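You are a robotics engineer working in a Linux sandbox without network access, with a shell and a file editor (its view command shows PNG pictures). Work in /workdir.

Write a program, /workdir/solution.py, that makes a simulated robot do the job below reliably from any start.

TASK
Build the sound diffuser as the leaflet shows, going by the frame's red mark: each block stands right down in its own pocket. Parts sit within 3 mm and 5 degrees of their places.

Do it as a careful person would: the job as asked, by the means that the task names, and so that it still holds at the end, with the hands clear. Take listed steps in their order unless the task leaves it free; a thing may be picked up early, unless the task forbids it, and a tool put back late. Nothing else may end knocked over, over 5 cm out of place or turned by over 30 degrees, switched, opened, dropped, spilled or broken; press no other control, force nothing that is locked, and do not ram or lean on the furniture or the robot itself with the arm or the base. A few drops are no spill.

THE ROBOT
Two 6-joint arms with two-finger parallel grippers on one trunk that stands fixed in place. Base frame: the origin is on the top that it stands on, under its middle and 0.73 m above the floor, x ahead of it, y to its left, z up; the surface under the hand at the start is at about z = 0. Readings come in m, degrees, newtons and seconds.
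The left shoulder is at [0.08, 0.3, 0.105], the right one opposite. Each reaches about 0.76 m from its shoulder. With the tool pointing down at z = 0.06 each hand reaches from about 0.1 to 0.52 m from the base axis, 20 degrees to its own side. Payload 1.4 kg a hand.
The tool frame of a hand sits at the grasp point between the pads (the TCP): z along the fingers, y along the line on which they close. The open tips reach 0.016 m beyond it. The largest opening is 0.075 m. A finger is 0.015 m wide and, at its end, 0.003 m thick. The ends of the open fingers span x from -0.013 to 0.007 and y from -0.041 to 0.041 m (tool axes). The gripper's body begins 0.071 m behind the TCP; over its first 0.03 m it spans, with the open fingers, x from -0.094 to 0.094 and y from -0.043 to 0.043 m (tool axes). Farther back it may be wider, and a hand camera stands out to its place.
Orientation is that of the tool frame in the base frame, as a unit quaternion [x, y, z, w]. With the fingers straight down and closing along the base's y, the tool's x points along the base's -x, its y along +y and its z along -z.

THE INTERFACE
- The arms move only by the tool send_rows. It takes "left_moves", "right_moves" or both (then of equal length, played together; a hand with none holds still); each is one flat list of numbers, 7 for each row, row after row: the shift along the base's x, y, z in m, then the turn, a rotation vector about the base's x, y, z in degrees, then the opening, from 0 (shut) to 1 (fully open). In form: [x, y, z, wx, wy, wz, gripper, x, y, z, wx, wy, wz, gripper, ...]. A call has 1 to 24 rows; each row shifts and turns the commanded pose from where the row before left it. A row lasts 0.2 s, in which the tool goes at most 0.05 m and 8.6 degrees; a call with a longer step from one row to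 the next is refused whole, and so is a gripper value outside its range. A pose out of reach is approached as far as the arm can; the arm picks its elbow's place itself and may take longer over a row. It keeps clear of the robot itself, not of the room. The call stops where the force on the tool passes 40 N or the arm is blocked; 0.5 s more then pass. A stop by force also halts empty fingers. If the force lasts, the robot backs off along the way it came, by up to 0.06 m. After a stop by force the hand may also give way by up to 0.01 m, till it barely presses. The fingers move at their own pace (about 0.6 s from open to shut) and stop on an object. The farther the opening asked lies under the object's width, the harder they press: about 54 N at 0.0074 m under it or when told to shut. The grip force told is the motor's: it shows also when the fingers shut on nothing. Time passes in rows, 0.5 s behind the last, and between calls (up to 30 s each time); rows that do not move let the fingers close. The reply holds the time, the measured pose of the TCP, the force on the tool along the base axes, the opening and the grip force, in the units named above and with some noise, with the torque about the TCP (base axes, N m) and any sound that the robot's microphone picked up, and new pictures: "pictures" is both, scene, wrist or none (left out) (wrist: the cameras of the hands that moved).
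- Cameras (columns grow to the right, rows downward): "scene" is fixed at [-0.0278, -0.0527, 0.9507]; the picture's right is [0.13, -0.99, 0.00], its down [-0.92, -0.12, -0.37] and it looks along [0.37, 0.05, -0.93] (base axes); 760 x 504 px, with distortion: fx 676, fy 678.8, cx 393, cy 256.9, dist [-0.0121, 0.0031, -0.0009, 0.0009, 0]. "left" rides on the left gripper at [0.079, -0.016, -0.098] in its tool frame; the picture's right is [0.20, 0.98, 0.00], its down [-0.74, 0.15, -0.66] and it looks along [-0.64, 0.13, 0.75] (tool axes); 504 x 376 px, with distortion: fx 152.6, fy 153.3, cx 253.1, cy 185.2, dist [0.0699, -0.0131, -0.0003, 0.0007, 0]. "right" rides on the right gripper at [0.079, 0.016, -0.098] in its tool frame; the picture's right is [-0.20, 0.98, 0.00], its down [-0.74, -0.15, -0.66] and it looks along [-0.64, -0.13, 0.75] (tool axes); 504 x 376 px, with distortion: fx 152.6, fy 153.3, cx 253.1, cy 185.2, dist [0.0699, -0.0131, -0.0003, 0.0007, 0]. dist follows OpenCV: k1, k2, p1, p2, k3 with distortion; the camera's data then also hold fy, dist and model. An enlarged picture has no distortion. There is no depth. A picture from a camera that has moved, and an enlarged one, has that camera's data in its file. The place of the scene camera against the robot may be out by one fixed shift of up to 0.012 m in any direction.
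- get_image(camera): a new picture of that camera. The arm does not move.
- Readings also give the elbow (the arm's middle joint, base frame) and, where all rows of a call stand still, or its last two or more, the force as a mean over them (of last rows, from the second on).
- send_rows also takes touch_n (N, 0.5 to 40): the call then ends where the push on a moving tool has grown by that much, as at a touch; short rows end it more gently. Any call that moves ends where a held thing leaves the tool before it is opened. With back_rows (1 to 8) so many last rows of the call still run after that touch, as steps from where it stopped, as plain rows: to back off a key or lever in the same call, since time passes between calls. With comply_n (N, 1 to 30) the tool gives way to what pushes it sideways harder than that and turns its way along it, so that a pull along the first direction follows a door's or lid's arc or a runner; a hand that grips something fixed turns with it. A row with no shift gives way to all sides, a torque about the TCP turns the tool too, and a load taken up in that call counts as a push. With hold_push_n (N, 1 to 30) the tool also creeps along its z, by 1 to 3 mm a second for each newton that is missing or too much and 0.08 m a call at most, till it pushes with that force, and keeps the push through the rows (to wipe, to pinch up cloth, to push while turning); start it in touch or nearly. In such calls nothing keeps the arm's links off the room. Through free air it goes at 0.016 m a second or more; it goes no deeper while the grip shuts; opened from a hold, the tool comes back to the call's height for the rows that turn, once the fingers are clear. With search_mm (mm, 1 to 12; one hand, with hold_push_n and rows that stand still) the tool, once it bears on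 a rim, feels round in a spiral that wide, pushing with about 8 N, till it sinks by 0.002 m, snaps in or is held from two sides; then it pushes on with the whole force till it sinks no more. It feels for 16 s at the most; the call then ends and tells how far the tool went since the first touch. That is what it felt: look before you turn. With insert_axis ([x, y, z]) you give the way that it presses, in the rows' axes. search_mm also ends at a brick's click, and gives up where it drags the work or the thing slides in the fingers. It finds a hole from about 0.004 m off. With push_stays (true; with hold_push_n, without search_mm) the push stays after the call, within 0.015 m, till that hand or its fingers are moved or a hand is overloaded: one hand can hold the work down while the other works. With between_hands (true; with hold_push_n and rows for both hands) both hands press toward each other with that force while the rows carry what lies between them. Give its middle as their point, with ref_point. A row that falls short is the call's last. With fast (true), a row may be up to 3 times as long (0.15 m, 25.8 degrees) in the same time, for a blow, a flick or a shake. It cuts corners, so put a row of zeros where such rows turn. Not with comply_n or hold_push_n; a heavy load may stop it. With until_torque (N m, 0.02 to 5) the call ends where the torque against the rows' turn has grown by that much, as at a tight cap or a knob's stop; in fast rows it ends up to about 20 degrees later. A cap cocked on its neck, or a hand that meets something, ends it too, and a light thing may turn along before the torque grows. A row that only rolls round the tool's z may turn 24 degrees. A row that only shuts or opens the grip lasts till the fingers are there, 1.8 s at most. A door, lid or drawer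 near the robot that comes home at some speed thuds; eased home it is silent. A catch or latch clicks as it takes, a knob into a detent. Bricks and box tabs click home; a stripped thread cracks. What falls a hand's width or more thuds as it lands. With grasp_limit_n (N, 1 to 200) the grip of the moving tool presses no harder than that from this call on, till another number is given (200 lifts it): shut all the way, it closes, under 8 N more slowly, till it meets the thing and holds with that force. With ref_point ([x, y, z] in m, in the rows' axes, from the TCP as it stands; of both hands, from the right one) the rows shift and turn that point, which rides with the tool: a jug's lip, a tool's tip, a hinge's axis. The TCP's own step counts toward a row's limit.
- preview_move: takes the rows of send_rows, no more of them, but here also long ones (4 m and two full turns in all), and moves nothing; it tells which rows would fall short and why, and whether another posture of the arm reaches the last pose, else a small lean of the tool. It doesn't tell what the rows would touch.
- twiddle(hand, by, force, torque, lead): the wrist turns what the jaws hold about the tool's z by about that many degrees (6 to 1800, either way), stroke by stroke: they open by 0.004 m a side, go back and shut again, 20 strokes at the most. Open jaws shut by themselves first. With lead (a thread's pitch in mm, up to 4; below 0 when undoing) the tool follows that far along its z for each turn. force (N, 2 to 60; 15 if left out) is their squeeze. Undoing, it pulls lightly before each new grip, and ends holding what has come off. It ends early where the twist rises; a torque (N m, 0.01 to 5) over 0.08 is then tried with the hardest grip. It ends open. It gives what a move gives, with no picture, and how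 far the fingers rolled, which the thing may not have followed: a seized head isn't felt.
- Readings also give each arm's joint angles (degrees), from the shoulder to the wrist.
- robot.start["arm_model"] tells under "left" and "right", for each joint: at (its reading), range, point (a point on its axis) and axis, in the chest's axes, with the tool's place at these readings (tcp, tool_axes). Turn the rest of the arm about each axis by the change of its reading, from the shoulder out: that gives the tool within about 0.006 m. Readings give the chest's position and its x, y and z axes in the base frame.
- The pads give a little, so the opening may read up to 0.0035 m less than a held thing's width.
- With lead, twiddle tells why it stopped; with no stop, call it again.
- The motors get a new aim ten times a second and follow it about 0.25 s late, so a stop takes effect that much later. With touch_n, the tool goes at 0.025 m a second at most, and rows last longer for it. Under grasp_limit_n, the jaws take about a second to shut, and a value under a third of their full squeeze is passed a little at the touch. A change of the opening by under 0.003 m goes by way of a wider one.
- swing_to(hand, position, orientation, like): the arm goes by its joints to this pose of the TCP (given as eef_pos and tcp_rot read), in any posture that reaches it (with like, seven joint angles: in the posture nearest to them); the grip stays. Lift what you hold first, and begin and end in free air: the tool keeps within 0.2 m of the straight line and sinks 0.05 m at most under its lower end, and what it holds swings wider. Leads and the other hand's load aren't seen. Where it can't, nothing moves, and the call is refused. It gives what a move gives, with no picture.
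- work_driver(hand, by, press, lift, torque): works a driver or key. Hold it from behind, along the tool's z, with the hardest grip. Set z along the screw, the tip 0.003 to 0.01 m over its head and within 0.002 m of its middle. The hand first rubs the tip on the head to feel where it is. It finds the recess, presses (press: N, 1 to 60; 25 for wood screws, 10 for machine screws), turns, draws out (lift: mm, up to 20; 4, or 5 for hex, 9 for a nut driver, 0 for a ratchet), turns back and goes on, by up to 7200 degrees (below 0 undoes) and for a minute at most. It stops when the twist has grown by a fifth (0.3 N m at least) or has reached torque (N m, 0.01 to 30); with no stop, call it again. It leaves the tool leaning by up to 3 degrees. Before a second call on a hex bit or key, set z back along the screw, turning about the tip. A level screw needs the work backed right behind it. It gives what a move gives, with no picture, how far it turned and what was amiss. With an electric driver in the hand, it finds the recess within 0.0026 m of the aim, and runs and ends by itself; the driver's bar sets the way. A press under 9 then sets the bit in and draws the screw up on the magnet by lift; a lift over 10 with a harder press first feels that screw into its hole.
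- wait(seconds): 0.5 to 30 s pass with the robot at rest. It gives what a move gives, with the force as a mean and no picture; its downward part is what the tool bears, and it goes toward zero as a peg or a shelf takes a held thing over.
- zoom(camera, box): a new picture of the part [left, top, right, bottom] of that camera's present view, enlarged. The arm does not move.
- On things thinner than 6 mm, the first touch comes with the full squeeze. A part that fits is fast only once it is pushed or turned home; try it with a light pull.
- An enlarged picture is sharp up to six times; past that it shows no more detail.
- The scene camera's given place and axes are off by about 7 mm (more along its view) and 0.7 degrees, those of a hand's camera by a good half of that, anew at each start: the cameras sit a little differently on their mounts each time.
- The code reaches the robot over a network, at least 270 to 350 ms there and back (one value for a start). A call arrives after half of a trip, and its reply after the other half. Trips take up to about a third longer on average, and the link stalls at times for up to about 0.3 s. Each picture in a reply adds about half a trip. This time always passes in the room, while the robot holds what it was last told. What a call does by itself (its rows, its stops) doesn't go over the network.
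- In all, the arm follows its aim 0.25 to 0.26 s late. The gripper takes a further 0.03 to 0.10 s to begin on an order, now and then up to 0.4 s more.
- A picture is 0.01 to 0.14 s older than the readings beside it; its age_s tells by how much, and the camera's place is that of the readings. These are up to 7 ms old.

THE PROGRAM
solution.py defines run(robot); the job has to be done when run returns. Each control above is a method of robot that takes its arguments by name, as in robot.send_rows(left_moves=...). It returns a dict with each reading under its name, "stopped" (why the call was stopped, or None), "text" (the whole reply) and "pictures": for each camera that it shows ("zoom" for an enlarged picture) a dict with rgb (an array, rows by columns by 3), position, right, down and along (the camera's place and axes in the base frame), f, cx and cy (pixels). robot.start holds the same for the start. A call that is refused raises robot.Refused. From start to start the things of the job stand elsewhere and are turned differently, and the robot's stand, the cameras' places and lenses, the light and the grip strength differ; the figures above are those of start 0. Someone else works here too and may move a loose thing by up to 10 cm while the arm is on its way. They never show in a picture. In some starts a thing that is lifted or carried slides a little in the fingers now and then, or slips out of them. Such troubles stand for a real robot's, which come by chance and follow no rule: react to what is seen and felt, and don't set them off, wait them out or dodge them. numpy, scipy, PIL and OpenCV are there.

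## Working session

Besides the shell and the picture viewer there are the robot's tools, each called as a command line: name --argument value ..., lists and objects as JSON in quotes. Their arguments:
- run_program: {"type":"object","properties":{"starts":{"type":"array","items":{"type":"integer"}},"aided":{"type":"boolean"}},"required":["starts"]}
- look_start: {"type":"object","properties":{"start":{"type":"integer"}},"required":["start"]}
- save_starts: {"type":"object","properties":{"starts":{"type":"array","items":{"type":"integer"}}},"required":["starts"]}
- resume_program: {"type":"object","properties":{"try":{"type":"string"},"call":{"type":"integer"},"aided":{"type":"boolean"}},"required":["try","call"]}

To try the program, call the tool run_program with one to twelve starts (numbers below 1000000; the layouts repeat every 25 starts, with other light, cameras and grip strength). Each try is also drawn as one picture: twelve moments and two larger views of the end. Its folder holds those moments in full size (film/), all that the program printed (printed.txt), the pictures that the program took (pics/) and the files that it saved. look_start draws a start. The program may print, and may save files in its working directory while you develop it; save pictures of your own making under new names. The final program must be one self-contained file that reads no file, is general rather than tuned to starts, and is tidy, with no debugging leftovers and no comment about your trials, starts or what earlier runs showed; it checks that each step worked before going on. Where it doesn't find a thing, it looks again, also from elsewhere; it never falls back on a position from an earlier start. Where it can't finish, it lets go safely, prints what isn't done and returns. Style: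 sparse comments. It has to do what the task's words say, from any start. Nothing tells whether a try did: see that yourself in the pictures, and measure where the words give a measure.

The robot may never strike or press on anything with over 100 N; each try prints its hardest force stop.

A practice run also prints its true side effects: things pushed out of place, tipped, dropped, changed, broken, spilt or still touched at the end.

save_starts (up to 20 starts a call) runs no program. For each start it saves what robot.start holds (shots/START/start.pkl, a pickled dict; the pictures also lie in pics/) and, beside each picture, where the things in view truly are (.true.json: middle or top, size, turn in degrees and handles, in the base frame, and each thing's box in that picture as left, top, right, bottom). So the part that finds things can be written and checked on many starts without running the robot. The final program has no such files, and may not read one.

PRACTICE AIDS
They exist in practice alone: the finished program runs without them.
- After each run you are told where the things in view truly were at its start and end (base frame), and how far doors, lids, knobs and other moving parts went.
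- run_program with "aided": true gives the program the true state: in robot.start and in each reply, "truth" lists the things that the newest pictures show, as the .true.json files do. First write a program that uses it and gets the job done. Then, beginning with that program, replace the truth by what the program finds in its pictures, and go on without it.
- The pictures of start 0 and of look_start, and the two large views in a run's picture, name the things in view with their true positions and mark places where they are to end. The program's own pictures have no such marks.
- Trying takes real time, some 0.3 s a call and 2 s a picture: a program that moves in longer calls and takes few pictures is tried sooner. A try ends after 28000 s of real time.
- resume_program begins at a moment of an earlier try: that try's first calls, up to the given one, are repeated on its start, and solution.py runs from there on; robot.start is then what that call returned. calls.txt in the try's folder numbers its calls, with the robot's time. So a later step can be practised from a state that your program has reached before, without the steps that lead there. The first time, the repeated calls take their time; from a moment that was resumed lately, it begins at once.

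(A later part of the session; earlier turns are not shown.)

```bash
cd /workdir && cat src/job.py
```

```text
# ---------------------------------------------------------------- keeping track of things

UNSEEN_LEAFLETS = (pose(turns(Y, LEAFLET_LEAN), [0.39, 0, 0]), np.array([[0, -1, 0], [0.3, 1, 0.31]]))
UNSEEN_THINGS = (HERE, np.array([[0.12, -1, -1], [1, 1, 0.17]]))
UNSEEN_BLOCKS = (HERE, np.array([[-1, -1, -1], [1, 1, 0.11]]))
OVER_FRAME = np.array([[-OUTER, -OUTER, 0], [OUTER, OUTER, 0.16]])
# How far a thing may have shifted unnoticed: on the table, in the fingers, in its pocket.
NUDGED, SLID, UNSEATED = spread([0, 0, 4], [5, 5, 0]), spread([1, 5, 1], [3, 0.5, 3]), spread(3, [2, 2, 5])


def around(point, radius, height=0.1):
    return point * [1, 1, 0] + np.r_[radius * AXES[:2], -radius * AXES[:2], height * AXES[2:]]


class Lookout:
    """Moves the hands about and finds the frame, the leaflets and the blocks."""

    def __init__(self, robot):
        self.world = World(robot.start)
        self.arms = Arms(robot, self.world)
        self.first = [self.arms.wrap(robot.start["pictures"][h], h) for h in HANDS]
        self.world.zones = [UNSEEN_LEAFLETS, UNSEEN_THINGS]
        self.eyes, self.spots, self.bare, self.unseen = [], None, None, 1

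    def planner(self, hand):
        w, block = self.world, self.world.load(hand)
        return Planner(w, hand, max(self.arms.grip[hand], self.arms.gap(hand)), block and (block.kind, w.local(block)))

    def travel(self, planner, q, above=0.0):
        """Goes to the angles q, or to that far above them."""
        hand = planner.hand
        for _ in range(3):
            legs = planner.route(self.arms.q(hand), q, above)
            if legs is None:
                raise Trouble("no clear way")
            if self.arms.follow(hand, legs, 0.03 if self.world.load(hand) else 0.04):
                return
        raise Trouble("the arm falls short")

    def rise(self, hand, height):
        self.arms.follow(hand, [self.planner(hand).column(self.arms.q(hand), height)[0]], 0.015)

    def aloft(self, hand):
        """A planner that also keeps clear of blocks whose places are not known."""
        w, planner = self.world, self.planner(hand)
        planner.doubtful = [UNSEEN_BLOCKS] + [(w.pose(w.frame), OVER_FRAME)] * w.frame.known
        return planner

    def park(self, hand):
        if not self.world.parked(hand):
            self.travel(self.aloft(hand), PARK[hand])

    def use(self, hand):
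        self.park(OTHER[hand])

    def view(self, hand, target, radius=0.17):
        """A picture of a patch of the table, from a place not used lately."""
        self.use(hand)
        planner = self.aloft(hand)
        for q, _ in zip(planner.viewpoints(target * [1, 1, 0], radius, self.eyes[-8:]), range(6)):
            try:
                self.travel(planner, q)
            except Trouble:
                continue
            pic = self.arms.look(hand, around(target, radius + 0.03))
            self.eyes.append(pic.T[:3, 3])
            return pic
        raise Trouble("no place to look from")

    def viewer(self, point):
        w = self.world
        hands = list(filter(w.load, HANDS)) or list(filter(w.calibrated, HANDS)) or HANDS
        return min(hands, key=lambda h: np.linalg.norm(w.foot(h) - point) + 0.08 * w.parked(h))

    def sight_frame(self, pic):
        w = self.world
        seen = w.sight(pic, w.frame, [NUDGED], SEEN if w.calibrated(pic.camera) else 0.65)
        w.sightings[pic.camera] += bool(seen)
        return seen

    def find_frame(self, *hints):
        """Returns the picture in which it is found."""
        w = self.world
        hints = [*hints, *(T[:3, 3] for T in frame_guesses(self.arms.scene())[:2])]
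        for hint in hints + [np.array([0.3, y, 0]) for y in (0, -0.3, 0.3, -0.15, 0.15, 0)]:
            pic = self.view(self.viewer(hint), hint)
            for T in frame_guesses(pic, 0.08):
                before = w.x.copy(), w.P.copy(), w.frame.T
                w.set(w.frame, T, spread([0.1, 0.1, 8], [30, 30, 0.3]))
                if w.sight(pic, w.frame, least=0.68):
                    w.sightings[pic.camera] += 1
                    return pic
                w.x, w.P, w.frame.T = before
        raise Trouble("the frame is not found")

    def raise_hands(self):
        w, arms = self.world, self.arms
        for hand, pic in zip(HANDS, self.first):
            w.sight(pic, w.fingers[hand], least=0.5)
            planner = self.planner(hand)
            up = planner.climb(arms.q(hand), 0.08)
            arms.follow(hand, [up, planner.line(up[-1], PARK[hand])])

    def sight_leaflets(self, pictures):
        w = self.world
        pictures = pictures + [pic for pic in self.first if w.calibrated(pic.camera)]
        self.realign(pictures)
        w.leaflets = [T for score, T in find_leaflets(pictures, w.pose(w.frame)[:3, 3]) if score > 0.2]

    def survey(self):
        w = self.world
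        pictures = [self.find_frame()]
        middle = w.pose(w.frame)[:3, 3]
        hands = [h for h in HANDS if abs(w.foot(h)[1] - middle[1]) < 0.55]
        patches = [np.array([x, middle[1] + y, 0]) for x, y in
                   ((0.18, 0.22), (0.42, 0.22), (0.45, 0), (0.42, -0.22), (0.18, -0.22), (0.12, 0))]
        for hand in sorted(hands, key=w.parked):
            for _ in range(5):
                if not w.calibrated(hand):
                    pictures.append(self.view(hand, middle))
                    self.sight_frame(pictures[-1])
            for patch in patches:
                if hand == min(hands, key=lambda h: np.linalg.norm(w.foot(h) - patch)):
                    pictures.append(self.view(hand, patch))
                    self.sight_frame(pictures[-1])
        self.sight_leaflets(pictures)
        for T in w.leaflets:
            corner = min(apply(T, LEAFLET * [0, 1, 0]), key=lambda p: np.linalg.norm(p - middle))
            pictures.append(self.view(self.viewer(corner), corner, 0.12))
            self.sight_frame(pictures[-1])
        self.sight_leaflets(pictures)
        w.zones = [(HERE, np.array([[0.12, middle[1] + 0.43, -1], [1, 2, 0.19]])),
                   (HERE, np.array([[0.12, -2, -1], [1, middle[1] - 0.45, 0.19]]))]
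        self.spots = grid([0.03, middle[1] - 0.38, 0], [0.6, middle[1] + 0.39, 1e-3], 0.02)
        self.search(pictures)
        self.realign(pictures)
        solids, self.bare = w.solids(), 0
        for pic in pictures:
            like, in_view = pic.colour_at(self.spots, TABLE)
            self.bare += (like - 0.25) * (in_view & pic.unhidden(self.spots, solids))

    def realign(self, pictures):
        for hand in HANDS:
            self.world.new_posture(hand)
        for pic in pictures:
            pic.T = self.world.camera(pic)

    def find_blocks(self, pictures, near, looks):
        """Fits the missing blocks: standing ones first, then, near a point, fallen ones.
        Returns the places of faint fits that have not yet had that many looks."""
        w, found, faint = self.world, [], []
        self.realign(pictures)
        F, flat = w.pose(w.frame), spread([0.1, 0.1, 3], [5, 5, 0.3])
        for kind in (TEAL, ORANGE, BROWN, CREAM):
            missing = [b for b in w.blocks if b.kind == kind and not b.known]
            if not missing:
                continue
            solids = w.solids()
            fits = [(*fit, flat) for fit in table_fits(pictures, kind, False, F[1, 3], solids)]
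            if near is not None:
                fits += [(*fit, flat / 3) for fit in pocket_fits(pictures, kind, F, solids)]
                if sum(score > 0.75 and w.rests(kind, T) for score, T, _ in fits) < len(missing):
                    fits += [(*fit, flat) for fit in table_fits(pictures, kind, True, F[1, 3], solids)]
                    fits += [(score - 0.06, T, spread(3, 4)) for score, T in loose_fits(pictures, kind, near, solids)]
            for score, T, sigma in sorted(fits, key=lambda fit: -fit[0]):
                if missing and score > 0.52 and w.rests(kind, T):
                    block = missing.pop()
                    if score < 0.68 and sum(pic.judge(kind, T, solids)[1] > 0.5 for pic in pictures) < looks:
                        faint.append(T[:3, 3])
                    else:
                        found.append(block)
                        w.set(block, T, sigma)
        for pic in pictures if found else []:
            w.new_posture(pic.camera)
            for block in found:
                w.sight(pic, block, [NUDGED], 0.6)
        for block in found:
            w.count_in(block)
        self.realign(pictures)
        return faint

    def traces(self, pictures, kinds):
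        """For each spot of the table, how much it shows the colour of such a block that nothing known accounts for."""
        solids, votes = [(boxes + [[-0.012], [0.012]], T) for boxes, T in self.world.solids()], 0
        for pic in pictures:
            table, in_view = pic.colour_at(self.spots, TABLE)
            like = np.max([pic.colour_at(self.spots, kind)[0] for kind in kinds], 0)
            votes += np.maximum(like - table - 0.3, -0.3) * (in_view & pic.unhidden(self.spots, solids))
        return np.clip(votes, 0, 1) * (self.bare > -0.1)

    def search(self, pictures, near=None, views=8):
        """Looks at what has been seen least, first near a point and at traces, till all blocks are found."""
        w, spots, focus, scenes, heed = self.world, self.spots + [0, 0, 0.02], near, [], 2
        close = np.linalg.norm(spots[:, None] - spots, axis=2) < 0.09
        for k in range(views + 1):
            faint = self.find_blocks(pictures, focus, 4 * (k < views)) if len(pictures) > 1 else []
            solids, kinds, unseen = w.solids(), {b.kind for b in w.blocks if not b.known}, self.unseen
            for pic in pictures:
                unseen = unseen * (1 - 0.6 * pic.colour_at(spots, TABLE)[1] * pic.unhidden(spots, solids))
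            if k == views or not kinds:
                self.unseen = unseen if kinds else 1
                return
            chance = unseen * (np.all([box_distance(spots, T, boxes[0]) > 0 for boxes, T in solids], 0) + 0.05)
            if near is not None:
                if k == 3:
                    for hand in HANDS:
                        self.park(hand)
                    scenes.append(self.arms.scene())
                distance = np.linalg.norm(spots - near * [1, 1, 0], axis=1)
                chance = (chance + 0.02) * (0.03 + np.exp(-(distance / 0.1) ** 2))
                chance += heed * self.traces(pictures + scenes, kinds)
            best = (close @ chance).argmax()
            spot = faint[0] if faint else spots[best]
            focus, heed = None if near is None else spot, heed * (1 - 0.3 * close[best])
            pictures.append(self.view(self.viewer(spot), spot, 0.13))
            self.check(pictures[-1])

    def check(self, pic, *first):
        """Sights what the picture should show and forgets the loose blocks that are not there.
        Tells whether the frame, or what stands in it, is seen in its place."""
        w = self.world
        seen = {block: w.sight(pic, block, [UNSEATED, 3 * UNSEATED] if block.pocket else [NUDGED]) for block in first}
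        seen[w.frame] = self.sight_frame(pic)
        for block in w.blocks:
            if block.known and block not in seen and block.parent not in HANDS:
                seen[block] = w.sight(pic, block, [] if block.pocket else [NUDGED])
        seated = [seen.get(block) for block in w.blocks if block.pocket]
        confirmed = seen[w.frame] or seated.count(True) > 1 + 2 * seated.count(False)
        for block in w.blocks:
            if seen.get(block) is False:
                block.misses += bool(confirmed)
                if block in first or not block.pocket or block.misses > 1:
                    w.forget(block)
            elif seen.get(block):
                block.misses = 0
                if block in first and block.pocket:
                    w.set(block, w.pose(block), spread(3, 4))
                w.count_in(block)
        return confirmed


# ---------------------------------------------------------------- the job

SQUEEZE, PATIENCE, STEPS = 0.03, 16, 90
# Heights of a block's foot over the pocket's floor: just above the rim, and deep enough to let go.
HOVER, INSIDE = 0.019, 0.0075
# Tilts at which a block is put on the table; a short one that is let go on its edge settles upright.
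FLAT, ON_EDGE = 90 * RAD, 25 * RAD


class Job(Lookout):

    def pockets(self, kind):
        return [(pocket_pose(*pocket), 0, pocket) for pocket in self.world.vacant(kind)]

    def table_map(self, without):
        """For each spot of the table, the room round it and how well it suits as a place to put a block."""
        w, spots = self.world, self.spots
        room = np.min([box_distance(spots + [0, 0, 0.02], w.pose(t), FINE[t.kind].bounds)
                       for t in w.things() if t not in without], 0)
        room = np.min([room, KDTree(spots[self.bare < -0.1]).query(spots)[0] + 0.01,
                       *(box_distance(spots + [0, 0, 0.02], T, LEAFLET) - 0.04 for T in w.leaflets)], 0)
        reach = np.min([np.abs(np.linalg.norm(spots - w.foot(h), axis=1) - 0.3) for h in HANDS if w.calibrated(h)], 0)
        distance = np.linalg.norm(spots - w.pose(w.frame)[:3, 3], axis=1)
        return room, 1 + 20 * np.minimum(room, 0.08) - 3 * reach - 2 * distance

    def slides(self, block, without=()):
        """Goals on bare table within a short slide of the block."""
        T, (room, merit) = self.world.pose(block), self.table_map([block, *without])
        distance = np.linalg.norm(self.spots - T[:3, 3] * [1, 1, 0], axis=1)
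        merit = (2 + merit - 80 * distance ** 2) * (room > 0.025) * (distance > 0.045)
        return [(inv(self.world.pose(self.world.frame)) @ pose(T[:3, :3], S[:3, 3] + [0, 0, T[Z, 3]]), 0.1 * k, None)
                for k, S in enumerate(peaks(pose(None, self.spots), merit, 0, 16, 0.025))]

    def clearings(self, block, tilt=0, avoid=None, away=0):
        """Goals on bare table with room round them, where an arm works at ease."""
        w, spots, length = self.world, self.spots, LENGTHS[block.kind]
        F, (room, merit) = w.pose(w.frame), self.table_map([block])
        merit *= room > max(0.042, length / 2 * math.sin(tilt) + 0.025)
        if avoid is not None:
            merit *= KDTree(avoid * [1, 1, 0]).query(spots)[0] > away
        if avoid is not None or tilt == FLAT:
            merit *= np.linalg.norm(spots - w.pose(block)[:3, 3] * [1, 1, 0], axis=1) > 0.06
        goals, height = [], (length * math.cos(tilt) + SIDE * math.sin(tilt)) / 2
        for k, T in enumerate(peaks(pose(None, spots), merit, 0, 8, 0.05)):
            foot = min((w.foot(h) for h in HANDS if w.calibrated(h)), key=lambda p: np.linalg.norm(p - T[:3, 3]))
            heading = math.atan2(T[1, 3] - foot[1], T[0, 3] - foot[0])
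            yaws = heading + np.array([90, 270, 0, 180] if tilt else [0, 30, 60]) * RAD
            goals += [(inv(F) @ T @ pose(R, [0, 0, height]), 0.3 * k, None) for R in turns(Z, yaws) @ turns(Y, tilt)]
< truncated lines 292-298 >
...for b in loose if self.on_frame(b)]
        for blocks in strays + [[b for b in loose if b.kind == kind] for kind in range(4) if self.due(kind)]:
            move = blocks and (self.way_home(blocks) or self.detour(blocks))
            if move:
                return move
        return None

    def on_frame(self, block):
        w = self.world
        return np.abs(apply(inv(w.pose(w.frame)), w.pose(block)[:3, 3])[:2]).max() < OUTER + 0.01

    def due(self, kind):
        return all(b.pocket for b in self.world.blocks if b.kind < kind)

    def way_home(self, blocks, without=()):
        """A move that takes one of the blocks into a pocket."""
        kind = blocks[0].kind
        return self.due(kind) and best_move(self.arms, blocks, self.pockets(kind), holds(kind), without)

    def way_out(self, block, without=()):
        """A move that takes the block to a better place on the table."""
        kind, fallen = block.kind, abs(self.world.pose(block)[Z, Z]) < 0.9
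        ways = [(0, holds(kind) + steep_holds(kind))]
        if fallen:
            ways += [(ON_EDGE, steep_holds(kind))] * (kind == CREAM) + [(FLAT, side_holds(kind))]
        moves = (best_move(self.arms, [block], self.clearings(block, tilt), grips, without) for tilt, grips in ways)
        move = next(filter(None, moves), None)
        if not move and self.world.level(block) and not self.on_frame(block):
            move = best_slide(self.arms, block, self.slides(block, without), without)
        return move

    def make_room(self, block, way):
        """A move that takes away one of the loose blocks that bar the block's way."""
        w = self.world
        others = [b for b in w.blocks if b.known and not b.pocket and b is not block]
        move = others and way(others)
        if not move:
            return None
        for other in sorted(others, key=lambda b: -apart(w.pose(b), w.pose(block))[0]):
            fewer = [b for b in others if b is not other]
            easier = fewer and way(fewer)
            if easier:
                others, move = fewer, easier
        hand, start, end = move
        tools = start.tool(w), end.pose(w) @ start.hold, end.tool(w)
        swept = np.vstack([apply(T, hand_points(hand, OPEN_GAP)[:, :3]) for T in tools])
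        moves = (best_move(self.arms, [b], self.clearings(b, 0, swept, away), holds(b.kind) + steep_holds(b.kind))
                 for away in (0.11, 0.07, 0.04) for b in others)
        return next(filter(None, moves), None)

    def detour(self, blocks):
        """A move on the table that makes way for a move into a pocket."""
        for block in sorted(blocks, key=lambda b: b.failures):
            move = block.failures > 1 and self.make_room(block, lambda others: self.way_home([block], others))
            move = move or self.way_out(block) or self.make_room(block, lambda others: self.way_out(block, others))
            if move:
                block.failures += 1
                return move
        return None

    def above(self, hand, T, rise):
        """The pose of the tool that far up the climb from T."""
        q = self.world.angles(hand, T, 0)
        if q is None:
            raise Trouble("out of reach")
        return self.world.tool_at(hand, self.planner(hand).climb(q, rise)[-1])

    def approach(self, hand, stop):
        """Brings the fingers down to a block, with two looks at it on the way."""
        w, arms, block = self.world, self.arms, stop.anchor
        planned = stop.pose(w)

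        def look(radius):
            known = len(w.things())
            self.check(arms.look(hand, around(planned[:3, 3], radius, 2 * planned[2, 3])), block)
            if len(w.things()) < known or block.pocket or apart(stop.pose(w), planned)[0] > 0.012:
                raise Trouble("a block is not where it was")
            return block.score > SEEN

        self.use(hand)
        arms.grip[hand] = stop.gap
        self.travel(self.planner(hand), stop.q, APPROACH)
        seen = look(0.13)
        arms.steer(hand, self.above(hand, stop.tool(w), 0.03))
        if not look(0.06) and not seen and block.failures % 4 != 3:
            w.forget(block)
            raise Trouble("the block is not made out")
        for rise in (0.01, 0):
            if arms.steer(hand, self.above(hand, stop.tool(w), rise), touch_n=12):
                self.rise(hand, 0.04)
                w.forget(block)
                raise Trouble("the fingers do not get down to the block")

    def slide(self, hand, start, end):
        """Draws a block that cannot be gripped squarely where it is over the table, with a pinch or a hook."""
        w, arms, block = self.world, self.arms, start.anchor
        arms.set_gap(hand, start.gap)
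        self.approach(hand, start)
        for _ in range(2):
            if w.tool(hand)[Z, 3] > start.tool(w)[Z, 3] + 0.0015:
                arms.steer(hand, start.tool(w), touch_n=12)
        before, planned, shift = w.tool(hand), w.pose(block), (end.pose(w) - start.pose(w))[:3, 3] * [1, 1, 0]
        arms.set_gap(hand, min(SQUEEZE, start.gap))
        arms.steer(hand, shifted(w.tool(hand), stroke(shift, start.gap)), 0.006)
        arms.set_gap(hand, start.gap)
        if not start.gap:
            arms.steer(hand, shifted(w.tool(hand), -LEAD * shift / np.linalg.norm(shift)))
        for _ in range(5):
            if w.tool(hand)[Z, 3] < before[Z, 3] + 0.035:
                w.set(block, shifted(planned, (w.tool(hand) - before)[:3, 3] * [1, 1, 0]), NUDGED)
                self.rise(hand, 0.03)
        self.find_again(block)

    def find_again(self, block):
        self.world.forget(block)
        self.search([], block.T[:3, 3])

    def pick(self, hand, stop):
        w, arms, block = self.world, self.arms, stop.anchor
        self.approach(hand, stop)
        arms.set_gap(hand, SQUEEZE)
        if not 0.036 < arms.gap(hand) < 0.045:
            w.forget(block)
            raise Trouble("the grip has failed")
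        held, ideal = inv(w.tool(hand)) @ stop.pose(w), inv(stop.hold)
        tip = rotvec(held[:3, :3] @ ideal[:3, :3].T) * [0, 1, 0]
        w.set(block, pose(rot(tip) @ ideal[:3, :3], held[:3, 3] * [1, 0, 1]), spread([1, 2, 1], [2, 0.7, 2]), hand)

    def sight_load(self, hand, stop):
        """One picture of the held block and its goal."""
        w, block = self.world, self.world.load(hand)
        pic = self.arms.look(hand, np.r_[w.corners(block), around(stop.pose(w)[:3, 3], 0.08, 0)])
        if w.sight(pic, block, [SLID, 3 * SLID]) is False:
            raise Trouble("the block is not seen in the hand")
        stop.hold = inv(w.local(block))
        if not self.check(pic) and stop.pocket:
            self.find_frame(w.pose(w.frame)[:3, 3])
            raise Trouble("the frame was not where it had been")

    def foot(self, hand, stop):
        """Where the held block's lower end is from its goal."""
        w, block = self.world, self.world.load(hand)
        goal = apply(stop.pose(w), CORNERS * FINE[block.kind].bounds[1])
        return (w.corners(block) - goal)[np.argsort(goal[:, 2])[:4]].mean(0)

    def lower(self, hand, stop, height):
        """Brings the held block down to that height over its goal, in steps that also correct its place."""
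        rises = np.arange(height + 0.01, self.foot(hand, stop)[Z] + 0.003, 0.025)[::-1]
        for rise in [*rises, height]:
            for _ in range(4):
                if self.arms.steer(hand, self.above(hand, stop.tool(self.world, height), rise - height), touch_n=12):
                    return
                if np.abs(self.foot(hand, stop)[:2]).max() < 0.004:
                    break

    def insert(self, hand, stop):
        w, arms, aim = self.world, self.arms, np.array([0, 0, HOVER])
        self.lower(hand, stop, HOVER + 0.003)
        self.sight_load(hand, stop)
        for _ in range(8):
            for _ in range(4):
                arms.steer(hand, shifted(stop.tool(w), aim), touch_n=12)
                before = self.foot(hand, stop)
                if np.abs((before - aim) / [0.0007, 0.0007, 0.003]).max() < 1:
                    break
            w.loosen(w.frame, spread([0, 0, 0.2], [0.7, 0.7, 0]))
            touched = arms.steer(hand, shifted(stop.tool(w, -0.001), aim * [1, 1, 0]), touch_n=8)
            if INSIDE < self.foot(hand, stop)[Z] < 0.0115:
                arms.steer(hand, stop.tool(w, -0.001 if touched else 0.004), touch_n=12)
            self.sight_load(hand, stop)
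            after = self.foot(hand, stop)
            if after[Z] > HOVER + 0.006 or not w.level(w.load(hand)):
                break
            if after[Z] < INSIDE:
                return
            # It stands on the rim: the next try allows for the way the arm drifts on its way down.
            aim[:2] = np.clip((aim + before - after)[:2] / 2, -0.002, 0.002)
            arms.steer(hand, shifted(w.tool(hand), [0, 0, HOVER + 0.003 - after[Z]]))
        raise Trouble("the block does not go in")

    def set_down(self, hand, stop):
        self.lower(hand, stop, 0.008)
        for _ in range(3):
            touched = self.arms.steer(hand, stop.tool(self.world, -0.004), touch_n=7)
            if not touched or self.foot(hand, stop)[Z] < 0.004:
                return
        raise Trouble("the block does not reach the table")

    def place(self, hand, stop):
        w, arms, block = self.world, self.arms, self.world.load(hand)
        stop.hold = planned = inv(w.local(block))
        planner, q = self.planner(hand), w.angles(hand, stop.gate(w), 0)
        if q is None:
            raise Trouble("the goal is out of reach")
        self.travel(planner, q, RUNG * max(2, np.argmax(planner.column(q)[1] > 0.01)))
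        self.sight_load(hand, stop)
        shift, turn = apart(stop.hold, planned)
        if shift > 0.005 or turn > 4 * RAD:
            print(f"{NAMES[block.kind]} block: it has slid in the fingers")
            return
        (self.insert if stop.pocket else self.set_down)(hand, stop)
        arms.set_gap(hand, RELEASE_GAP)
        if stop.pocket:
            w.set(block, stop.seat, IN_POCKET, w.frame, stop.pocket)
        else:
            w.set(block, stop.pose(w), spread([0.1, 0.1, 3], [3, 3, 0.3]))
        self.rise(hand, 0.05)
        if not w.level(block):
            return self.find_again(block)
        self.check(arms.look(hand, around(stop.pose(w)[:3, 3], 0.1)), block)
        if not block.known or block.pocket != stop.pocket:
            raise Trouble("the block is not where it was put")

    def new_goal(self, hand):
        """Where the block in the hand can go as it is now held."""
        w, block = self.world, self.world.load(hand)
        grips = [(inv(w.local(block)), 0)]
        due = self.due(block.kind) and block.failures % 4 != 3 and block.failures < PATIENCE
        for goals in [self.pockets(block.kind)] * due + [self.clearings(block, tilt) for tilt in (0, FLAT)]:
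            stops = places(w, hand, goals, grips)
            for stop in sorted(stops, key=lambda stop: stop.cost + 2 * np.abs(stop.q - self.arms.q(hand)).max()):
                if way_in(self.arms, hand, block, stop):
                    return stop
        return None

    def let_go(self, hand):
        """Lowers the block onto whatever is under it."""
        w, block = self.world, self.world.load(hand)
        try:
            self.arms.steer(hand, shifted(w.tool(hand), [0, 0, -w.corners(block)[:, Z].min()]), touch_n=4)
        finally:
            self.arms.set_gap(hand, OPEN_GAP)
            w.forget(block)
        self.rise(hand, 0.08)

    def carry_out(self, hand, start, end):
        """Makes a move, or goes on with the block that the hand holds."""
        w, arms = self.world, self.arms
        block = start.anchor if start else w.load(hand)
        try:
            if start and start.hold is not end.hold:
                return self.slide(hand, start, end)
            if start:
                self.pick(hand, start)
            self.place(hand, end)
        except Trouble as trouble:
            print(f"{NAMES[block.kind]} block: {trouble}")
            block.failures += 1
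            w.mishaps[hand].append((end if w.load(hand) or not start else start).q)
            if w.load(hand) and arms.gap(hand) < 0.036:
                w.forget(block)
            if not w.load(hand):
                arms.set_gap(hand, start.gap if start else OPEN_GAP)
                self.rise(hand, min(0.06, 0.19 - w.tool(hand)[Z, 3]))

    def inspect(self):
        """Looks the finished diffuser over. True if every block still stands in its pocket."""
        w = self.world
        for _ in range(3):
            middle = w.pose(w.frame)[:3, 3]
            self.check(self.view(self.viewer(middle), middle, 0.12))
        return all(b.pocket for b in w.blocks)

    def step(self):
        """Does the next thing. False when there is none left."""
        w = self.world
        hand = next(filter(w.load, HANDS), None)
        lost = [b for b in w.blocks if not b.known and b.failures < PATIENCE]
        if hand:
            end = w.load(hand).failures < PATIENCE + 3 and self.new_goal(hand)
            if end:
                self.carry_out(hand, None, end)
            else:
                self.let_go(hand)
        elif lost:
            lost[0].failures += 2
            self.search([], w.pose(w.frame if lost[0].T is HERE else lost[0])[:3, 3])
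        elif all(b.pocket for b in w.blocks):
            return not self.inspect()
        else:
            move = self.choose()
            stuck = [b for b in w.blocks if not b.pocket and b.failures < PATIENCE and self.due(b.kind)]
            if move:
                self.carry_out(*move)
            elif stuck:
                print(f"{NAMES[stuck[0].kind]} block: no way to move it is found")
                stuck[0].failures += 3
                self.find_again(stuck[0])
            else:
                return False
        return True

    def attempt(self, action, *args):
        """False only where the action says that it has nothing more to do."""
        try:
            return action(*args) is not False
        except Trouble as trouble:
            print(trouble)
            return True

    def work(self):
        w = self.world
        self.attempt(self.raise_hands)
        for _ in range(3):
            if self.bare is None:
                self.attempt(self.survey)
        for left in range(STEPS * (self.bare is not None), 0, -1):
            if left == 5:
                for block in w.blocks:
                    block.failures = PATIENCE
            if not self.attempt(self.step):
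                break
        for hand in HANDS * 2:
            self.attempt(self.park, hand)
        missing = [NAMES[b.kind] for b in w.blocks if not b.pocket]
        if missing:
            print("Blocks that are not in their pockets:", ", ".join(missing))
        else:
            print("All sixteen blocks stand in their pockets.")


def run(robot):
    Job(robot).work()
```

```bash
cd /workdir && cat src/move.py src/debug.py && sed -n 288,300p src/job.py
```

```text
# ---------------------------------------------------------------- the robot

class Arms:
    """Sends moves, takes pictures and keeps the readings."""

    def __init__(self, robot, world):
        self.robot, self.world = robot, world
        self.grip = {h: OPENING for h in HANDS}
        self.reply = robot.start

    def call(self, control, **arguments):
        try:
            return getattr(self.robot, control)(**arguments)
        except self.robot.Refused as why:
            raise Trouble(f"refused: {why}")

    def note(self, reply):
        self.reply = reply
        for h in HANDS:
            self.world.reading[h] = read_pose(reply, h)

    def gap(self, hand):
        return self.reply[hand + "_finger_gap"]

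    def q(self, hand):
        return self.world.kin[hand].inverse(self.world.reading[hand])

    def rows(self, hand, poses):
        rows = []
        for last, T in zip(poses, poses[1:]):
            rows += [*(T[:3, 3] - last[:3, 3]), *(rotvec(T[:3, :3] @ last[:3, :3].T) / RAD), self.grip[hand] / OPENING]
        return {hand + "_moves": [float(v) for v in rows]}

    def send(self, hand, poses, **options):
        """Makes the steps between the motor poses, a row each. Returns why it stopped early, or None."""
        for k in range(0, len(poses) - 1, 24):
            self.note(self.call("send_rows", **self.rows(hand, poses[k:k + 25]), **options))
            why = self.reply["stopped"] or next((s for s in SHORTFALLS if s in self.reply["text"]), None)
            if why:
                return why
        return None

    def allows(self, hand, column):
        """Whether the controller would let the hand down the column, even a little nearer to the shoulder."""
        kin = self.world.kin[hand]
        nearer = turns(Z, column[0][0]) @ [-0.003, 0, -0.002]
        poses = list(kin.forward(np.linspace(self.q(hand), column[-1], 8)))
        poses += [shifted(kin.forward(q), nearer) for q in column[::-1]]
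        text = self.call("preview_move", **self.rows(hand, poses))["text"]
        short = re.search(r"fall short: rows?([\d, ]+)", text)
        # An arm that is in the way now will be parked before this one moves.
        if not short or "other arm" in text and not self.world.parked(OTHER[hand]):
            return True
        return all(int(row) < 8 for row in re.findall(r"\d+", short[1]))

    def follow(self, hand, legs, step=0.04):
        """Goes along the legs of a route, with a short rest at the end of each. False if the arm falls short."""
        poses = [self.world.reading[hand]]
        for leg in legs:
            if len(leg) > 1:
                poses += thin([poses[-1], *self.world.kin[hand].forward(np.array(leg[1:]))], step)[1:]
                poses.append(poses[-1])
        why = self.send(hand, poses)
        if why and why not in SHORTFALLS:
            raise Trouble(why)
        return not why

    def steer(self, hand, T, step=0.015, **options):
        """One straight move toward the true tool pose T."""
        return self.send(hand, thin([self.world.reading[hand], self.world.motor_pose(hand, T)], step), **options)

    def rest(self, hand, **options):
        return self.send(hand, [self.world.reading[hand]] * 3, **options)

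    def set_gap(self, hand, gap):
        self.grip[hand] = gap
        self.rest(hand)

    def scene(self):
        return Picture(self.call("get_image", camera="scene")["pictures"]["scene"], "scene", self.world.tint["scene"])

    def look(self, hand, pts):
        """An enlarged picture of the points from the hand's camera."""
        w, lens = self.world, self.robot.start["pictures"][hand]
        c = apply(inv(w.tool(hand) @ w.mounted(hand)), pts)
        size = np.array(lens["rgb"].shape[1::-1])
        px = np.clip(c[:, :2] / np.maximum(c[:, 2:], 0.02) * lens["f"] + [lens["cx"], lens["cy"]], 0, size)
        half = size * np.clip((np.ptp(px, axis=0) / size).max(), 0.2, 0.8) / 2
        middle = np.clip((px.min(0) + px.max(0)) / 2, half, size - half)
        box = [int(v) for v in np.r_[middle - half, middle + half]]
        pic = self.call("zoom", camera=hand, box=box)["pictures"]["zoom"]
        w.reading[hand] = camera_pose(pic) @ inv(w.eye[hand])
        w.new_posture(hand)
        return self.wrap(pic, hand)

    def wrap(self, pic, hand):
        w = self.world
        picture = Picture(pic, hand, w.tint[hand], w.reading[hand], inv(w.mounted(hand)), self.gap(hand))
        picture.T = w.camera(picture)
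        return picture


SHORTFALLS = ("out of reach", "robot's body")


def thin(poses, step):
    """As few rows as keep close to the poses and within a row's limits."""
    dense = poses[:1]
    for T in poses[1:]:
        shift, turn = apart(dense[-1], T)
        n = int(max(shift / step, turn / (7.5 * RAD))) + 1
        dense += [blend(dense[-1], T, (k + 1) / n) for k in range(n)]
    rows, i = dense[:1], 0
    while i < len(dense) - 1:
        j = i + 1
        while j < len(dense) - 1:
            shift, turn = apart(dense[i], dense[j + 1])
            middle = blend(dense[(i + j + 1) // 2], dense[(i + j + 2) // 2], 0.5)
            bow = apart(blend(dense[i], dense[j + 1], 0.5), middle)
            if shift > step or turn > 7.5 * RAD or bow[0] > 0.003 or bow[1] > 1 * RAD:
                break
            j += 1
        rows.append(dense[j])
        i = j
    return rows


# ---- dev only
def yaw_of(T):
    return math.atan2(T[1, 0], T[0, 0])


def wrap(a, period=2 * math.pi):
    return (a + period / 2) % period - period / 2


import pickle as _pk, time as _tm, traceback as _tb, copy as _cp
_LOG = []; _TXT = []; _run = run; _print = print
def print(*a): say('PRINT', *a)
def say(*a): _TXT.append(' '.join(str(x) for x in a))
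def _r(v, k=1000, n=1): return np.round(np.asarray(v) * k, n).tolist()
def _wrap(cls, name, after=None, before=None):
    f = getattr(cls, name)
    def g(self, *a, **k):
        if before: before(self, *a, **k)
        try: r = f(self, *a, **k)
        except Trouble as e:
            if not getattr(e, 'said', 0): say('!! Trouble in', name, e); e.said = 1
            raise
        if after: after(self, r, *a, **k)
        return r
    setattr(cls, name, g)
class _Spy:
    def __init__(s, r): s.r = r; s.start = r.start; s.Refused = r.Refused; s.n = 0; s.truth = None; s.time = 0
    def __getattr__(s, name):
        def f(**k):
            r = getattr(s.r, name)(**k); s.n += 1; s.time = r.get('time', s.time)
            if r.get('truth'): s.truth = r['truth']
            d = {a: b for a, b in r.items() if a != 'pictures'}
            for c, p in (r.get('pictures') or {}).items():
                d['pic'] = dict(p, rgb=cv2.imencode('.jpg', np.ascontiguousarray(p['rgb']), [cv2.IMWRITE_JPEG_QUALITY, 97, cv2.IMWRITE_JPEG_SAMPLING_FACTOR, cv2.IMWRITE_JPEG_SAMPLING_FACTOR_444])[1])
            _LOG.append(('call', s.n, name, k, d))
            return r
        return f
def _name(w, t): return 'frame' if t is w.frame else 'fingers' if t.kind == FINGERS else f'b{w.blocks.index(t)}'
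def _snap(w): return dict(x=w.x.copy(), P=w.P.astype('f4'), things=[(t.T, 'frame' if t.parent is w.frame else t.parent, t.known, t.pocket) for t in [w.frame] + w.blocks], leaflets=list(w.leaflets), zones=list(w.zones), reading=dict(w.reading), sightings=dict(w.sightings))
_S = {}
def _b_sight(w, pic, t, *a, **k): _S['trials'] = []; _S['rel'] = inv(w.camera(pic)) @ w.pose(t)
def _a_sight(w, r, pic, t, *a, **k):
    C = w.camera(pic); T = w.pose(t); B = C @ _S['rel']
    if r is False or t.parent in HANDS or t is w.frame or (r and (t.score < .6 or apart(T, B)[0] > .0025)): say('      see', _name(w, t), r, *_S['trials'], _r(T[:3, 3] - B[:3, 3]), _r(rotvec(T[:3, :3] @ B[:3, :3].T), 1 / RAD))
_wrap(World, 'sight', _a_sight, _b_sight)
def _foot(w):
    for b in w.blocks:
        if b.known and b.parent in HANDS and w.frame.known:
            T = inv(w.pose(w.frame)) @ w.pose(b); p = apply(T, [0, 0, -np.sign(T[2, 2]) * LENGTHS[b.kind] / 2])
            if np.abs(p[:2]).max() < .1: return f'foot {_r([wrap(p[0] - PITCH / 2, PITCH), wrap(p[1] - PITCH / 2, PITCH), p[2] - FLOOR], n=2)} tilt {_r(T[:2, 2], 1 / RAD)} yaw {wrap(yaw_of(T), math.pi / 2) / RAD:.1f}'
    return ''
def _a_send(a, r, hand, poses, **k):
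    kin = a.world.kin[hand]; qa = kin.inverse(poses[-1])
    _LOG.append(('send', a.robot.n, hand, qa, a.q(hand), r))
    say(f'  #{a.robot.n} t{a.robot.time:.0f}', hand[0], len(poses), k or '', 'TOUCH' if r and 'changed by as much' in r else (r or '')[:110], 'tcp', _r(a.world.tool(hand)[:3, 3], n=0), 'miss', _r(a.world.reading[hand][:3, 3] - poses[-1][:3, 3]), 'F', a.reply[hand + '_ft_force'], 'gap', a.gap(hand), _foot(a.world))
_wrap(Arms, 'send', _a_send)
def _a_look(a, r, hand, pts):
    _LOG.append(('look', a.robot.n, hand, _snap(a.world), a.gap(hand))); say(f'  #{a.robot.n} look', hand[0], 'f', round(r.f), 'drift', _r(a.world.reading[hand][:3, 3] - read_pose(a.reply, hand)[:3, 3]))
_wrap(Arms, 'look', _a_look)
def _b_pick(j, hand, s, *a):
    _LOG.append(('pick', j.arms.robot.n, hand, _snap(j.world)))
    say('PICK', hand, _name(j.world, s.anchor), _r(s.pose(j.world)[:3, 3], n=0), 'lean', round(math.degrees(math.atan2(s.hold[0, 2], -s.hold[2, 2]))), 'q', _r(s.q, 1 / RAD, 0), 'cost', round(s.cost, 1), f'cpu {_tm.process_time():.0f}')
_wrap(Job, 'pick', None, _b_pick)
def _a_slide(j, r, hand, s, e):
    say('SLID', s.anchor.known, _r(j.world.pose(s.anchor)[:3, 3], n=0))
_wrap(Job, 'slide', _a_slide, lambda j, hand, s, e: (_b_pick(j, hand, s), say('SLIDE to', _r(e.pose(j.world)[:3, 3], n=0))))
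_wrap(Job, 'place', None, lambda j, hand, s, *a: say('PLACE', s.pocket or _r(s.pose(j.world)[:3, 3], n=0), 'q', _r(s.q, 1 / RAD, 0), 'cost', round(s.cost, 1)))
_wrap(Job, 'sight_load', lambda j, r, hand, *a: say('    =>', _foot(j.world), 'held', _r(j.world.local(j.world.load(hand))[:3, 3])))
def _a_seated(w, r, b, pocket):
    T = inv(w.pose(w.frame) @ pocket_pose(*pocket)) @ w.pose(b)
    if np.linalg.norm(T[:2, 3]) < .02: say('SEATED', _name(w, b), r, _r(T[:3, 3]), _r(T[:2, 2], 1 / RAD))
_wrap(World, 'stands_in', _a_seated)
def _a_trial(w, r, *a): _S['trials'].append(f'{r[0]:.2f}/{r[1]:.2f}')
_wrap(World, 'trial', _a_trial)
class _Late(Exception): pass
_T0 = _tm.time(); _LIMIT = 1800
def _b_step(j):
    if _tm.time() - _T0 > _LIMIT: raise _Late()
_wrap(Job, 'step', None, _b_step)
def _b_detour(j, blocks):
    _LOG.append(('detour', j.arms.robot.n, None, _snap(j.world), j.spots, j.bare)); say('DETOUR', [(_name(j.world, b), _r(j.world.pose(b)[:3, 3], n=0)) for b in blocks])
_wrap(Job, 'detour', lambda j, r, *a: say('   detour', r and _name(j.world, r[1].anchor)), _b_detour)
_wrap(Lookout, 'search', None, lambda j, pics, near=None, *a: say('SEARCH', near))
_wrap(Lookout, 'find_frame', None, lambda j, *a: say('FIND FRAME', a))
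_wrap(World, 'forget', None, lambda w, t: say('FORGET', _name(w, t), _r(w.pose(t)[:3, 3], n=0)))
_wrap(Lookout, 'find_blocks', lambda j, r, *a, **k: say('FOUND', sum(b.known for b in j.world.blocks), 'faint', _r(r, n=0), 'leaflets', [_r(T[:2, 3], n=0) for T in j.world.leaflets]))
_wrap(Lookout, 'travel')
_wrap(Lookout, 'survey', lambda j, r: _LOG.append(('bare', j.arms.robot.n, None, None, j.spots, j.bare)))
_wrap(Lookout, 'view', None, lambda j, h, t, *a: say('VIEW', h, _r(t, n=0)))
_init = Lookout.__init__
def _i(s, r): _init(s, r); _S['job'] = s
Lookout.__init__ = _i
def run(robot):
    spy = _Spy(robot); t = _tm.time()
    try: _run(spy)
    except Exception: say(_tb.format_exc()); _print(_tb.format_exc()[-200:])
    w = _S['job'].world
    _LOG.append(('end', spy.n, None, _snap(w)))
    _print('seated', sum(bool(b.pocket) for b in w.blocks), 'calls', spy.n, 'sim', spy.time, 'real', round(_tm.time() - t), 'cpu', round(_tm.process_time()), 'troubles', [l[6:60] for l in _TXT if l.startswith('PRINT') and 'sixteen' not in l][:5])
    open('log.txt', 'w').write('\n'.join(_TXT) + '\n')
    _pk.dump((robot.start, _LOG), open('log.pkl', 'wb'))
            foot = min((w.foot(h) for h in HANDS if w.calibrated(h)), key=lambda p: np.linalg.norm(p - T[:3, 3]))
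            heading = math.atan2(T[1, 3] - foot[1], T[0, 3] - foot[0])
            yaws = heading + np.array([90, 270, 0, 180] if tilt else [0, 30, 60]) * RAD
            goals += [(inv(F) @ T @ pose(R, [0, 0, height]), 0.3 * k, None) for R in turns(Z, yaws) @ turns(Y, tilt)]
        return goals

    def choose(self):
        """The next move: what has fallen on the frame first, then the leaflet's order."""
        w = self.world
        loose = [b for b in w.blocks if b.known and not b.pocket and b.failures < PATIENCE]
        strays = [[b] for b in loose if self.on_frame(b)]
        for blocks in strays + [[b for b in loose if b.kind == kind] for kind in range(4) if self.due(kind)]:
            move = blocks and (self.way_home(blocks) or self.detour(blocks))
```

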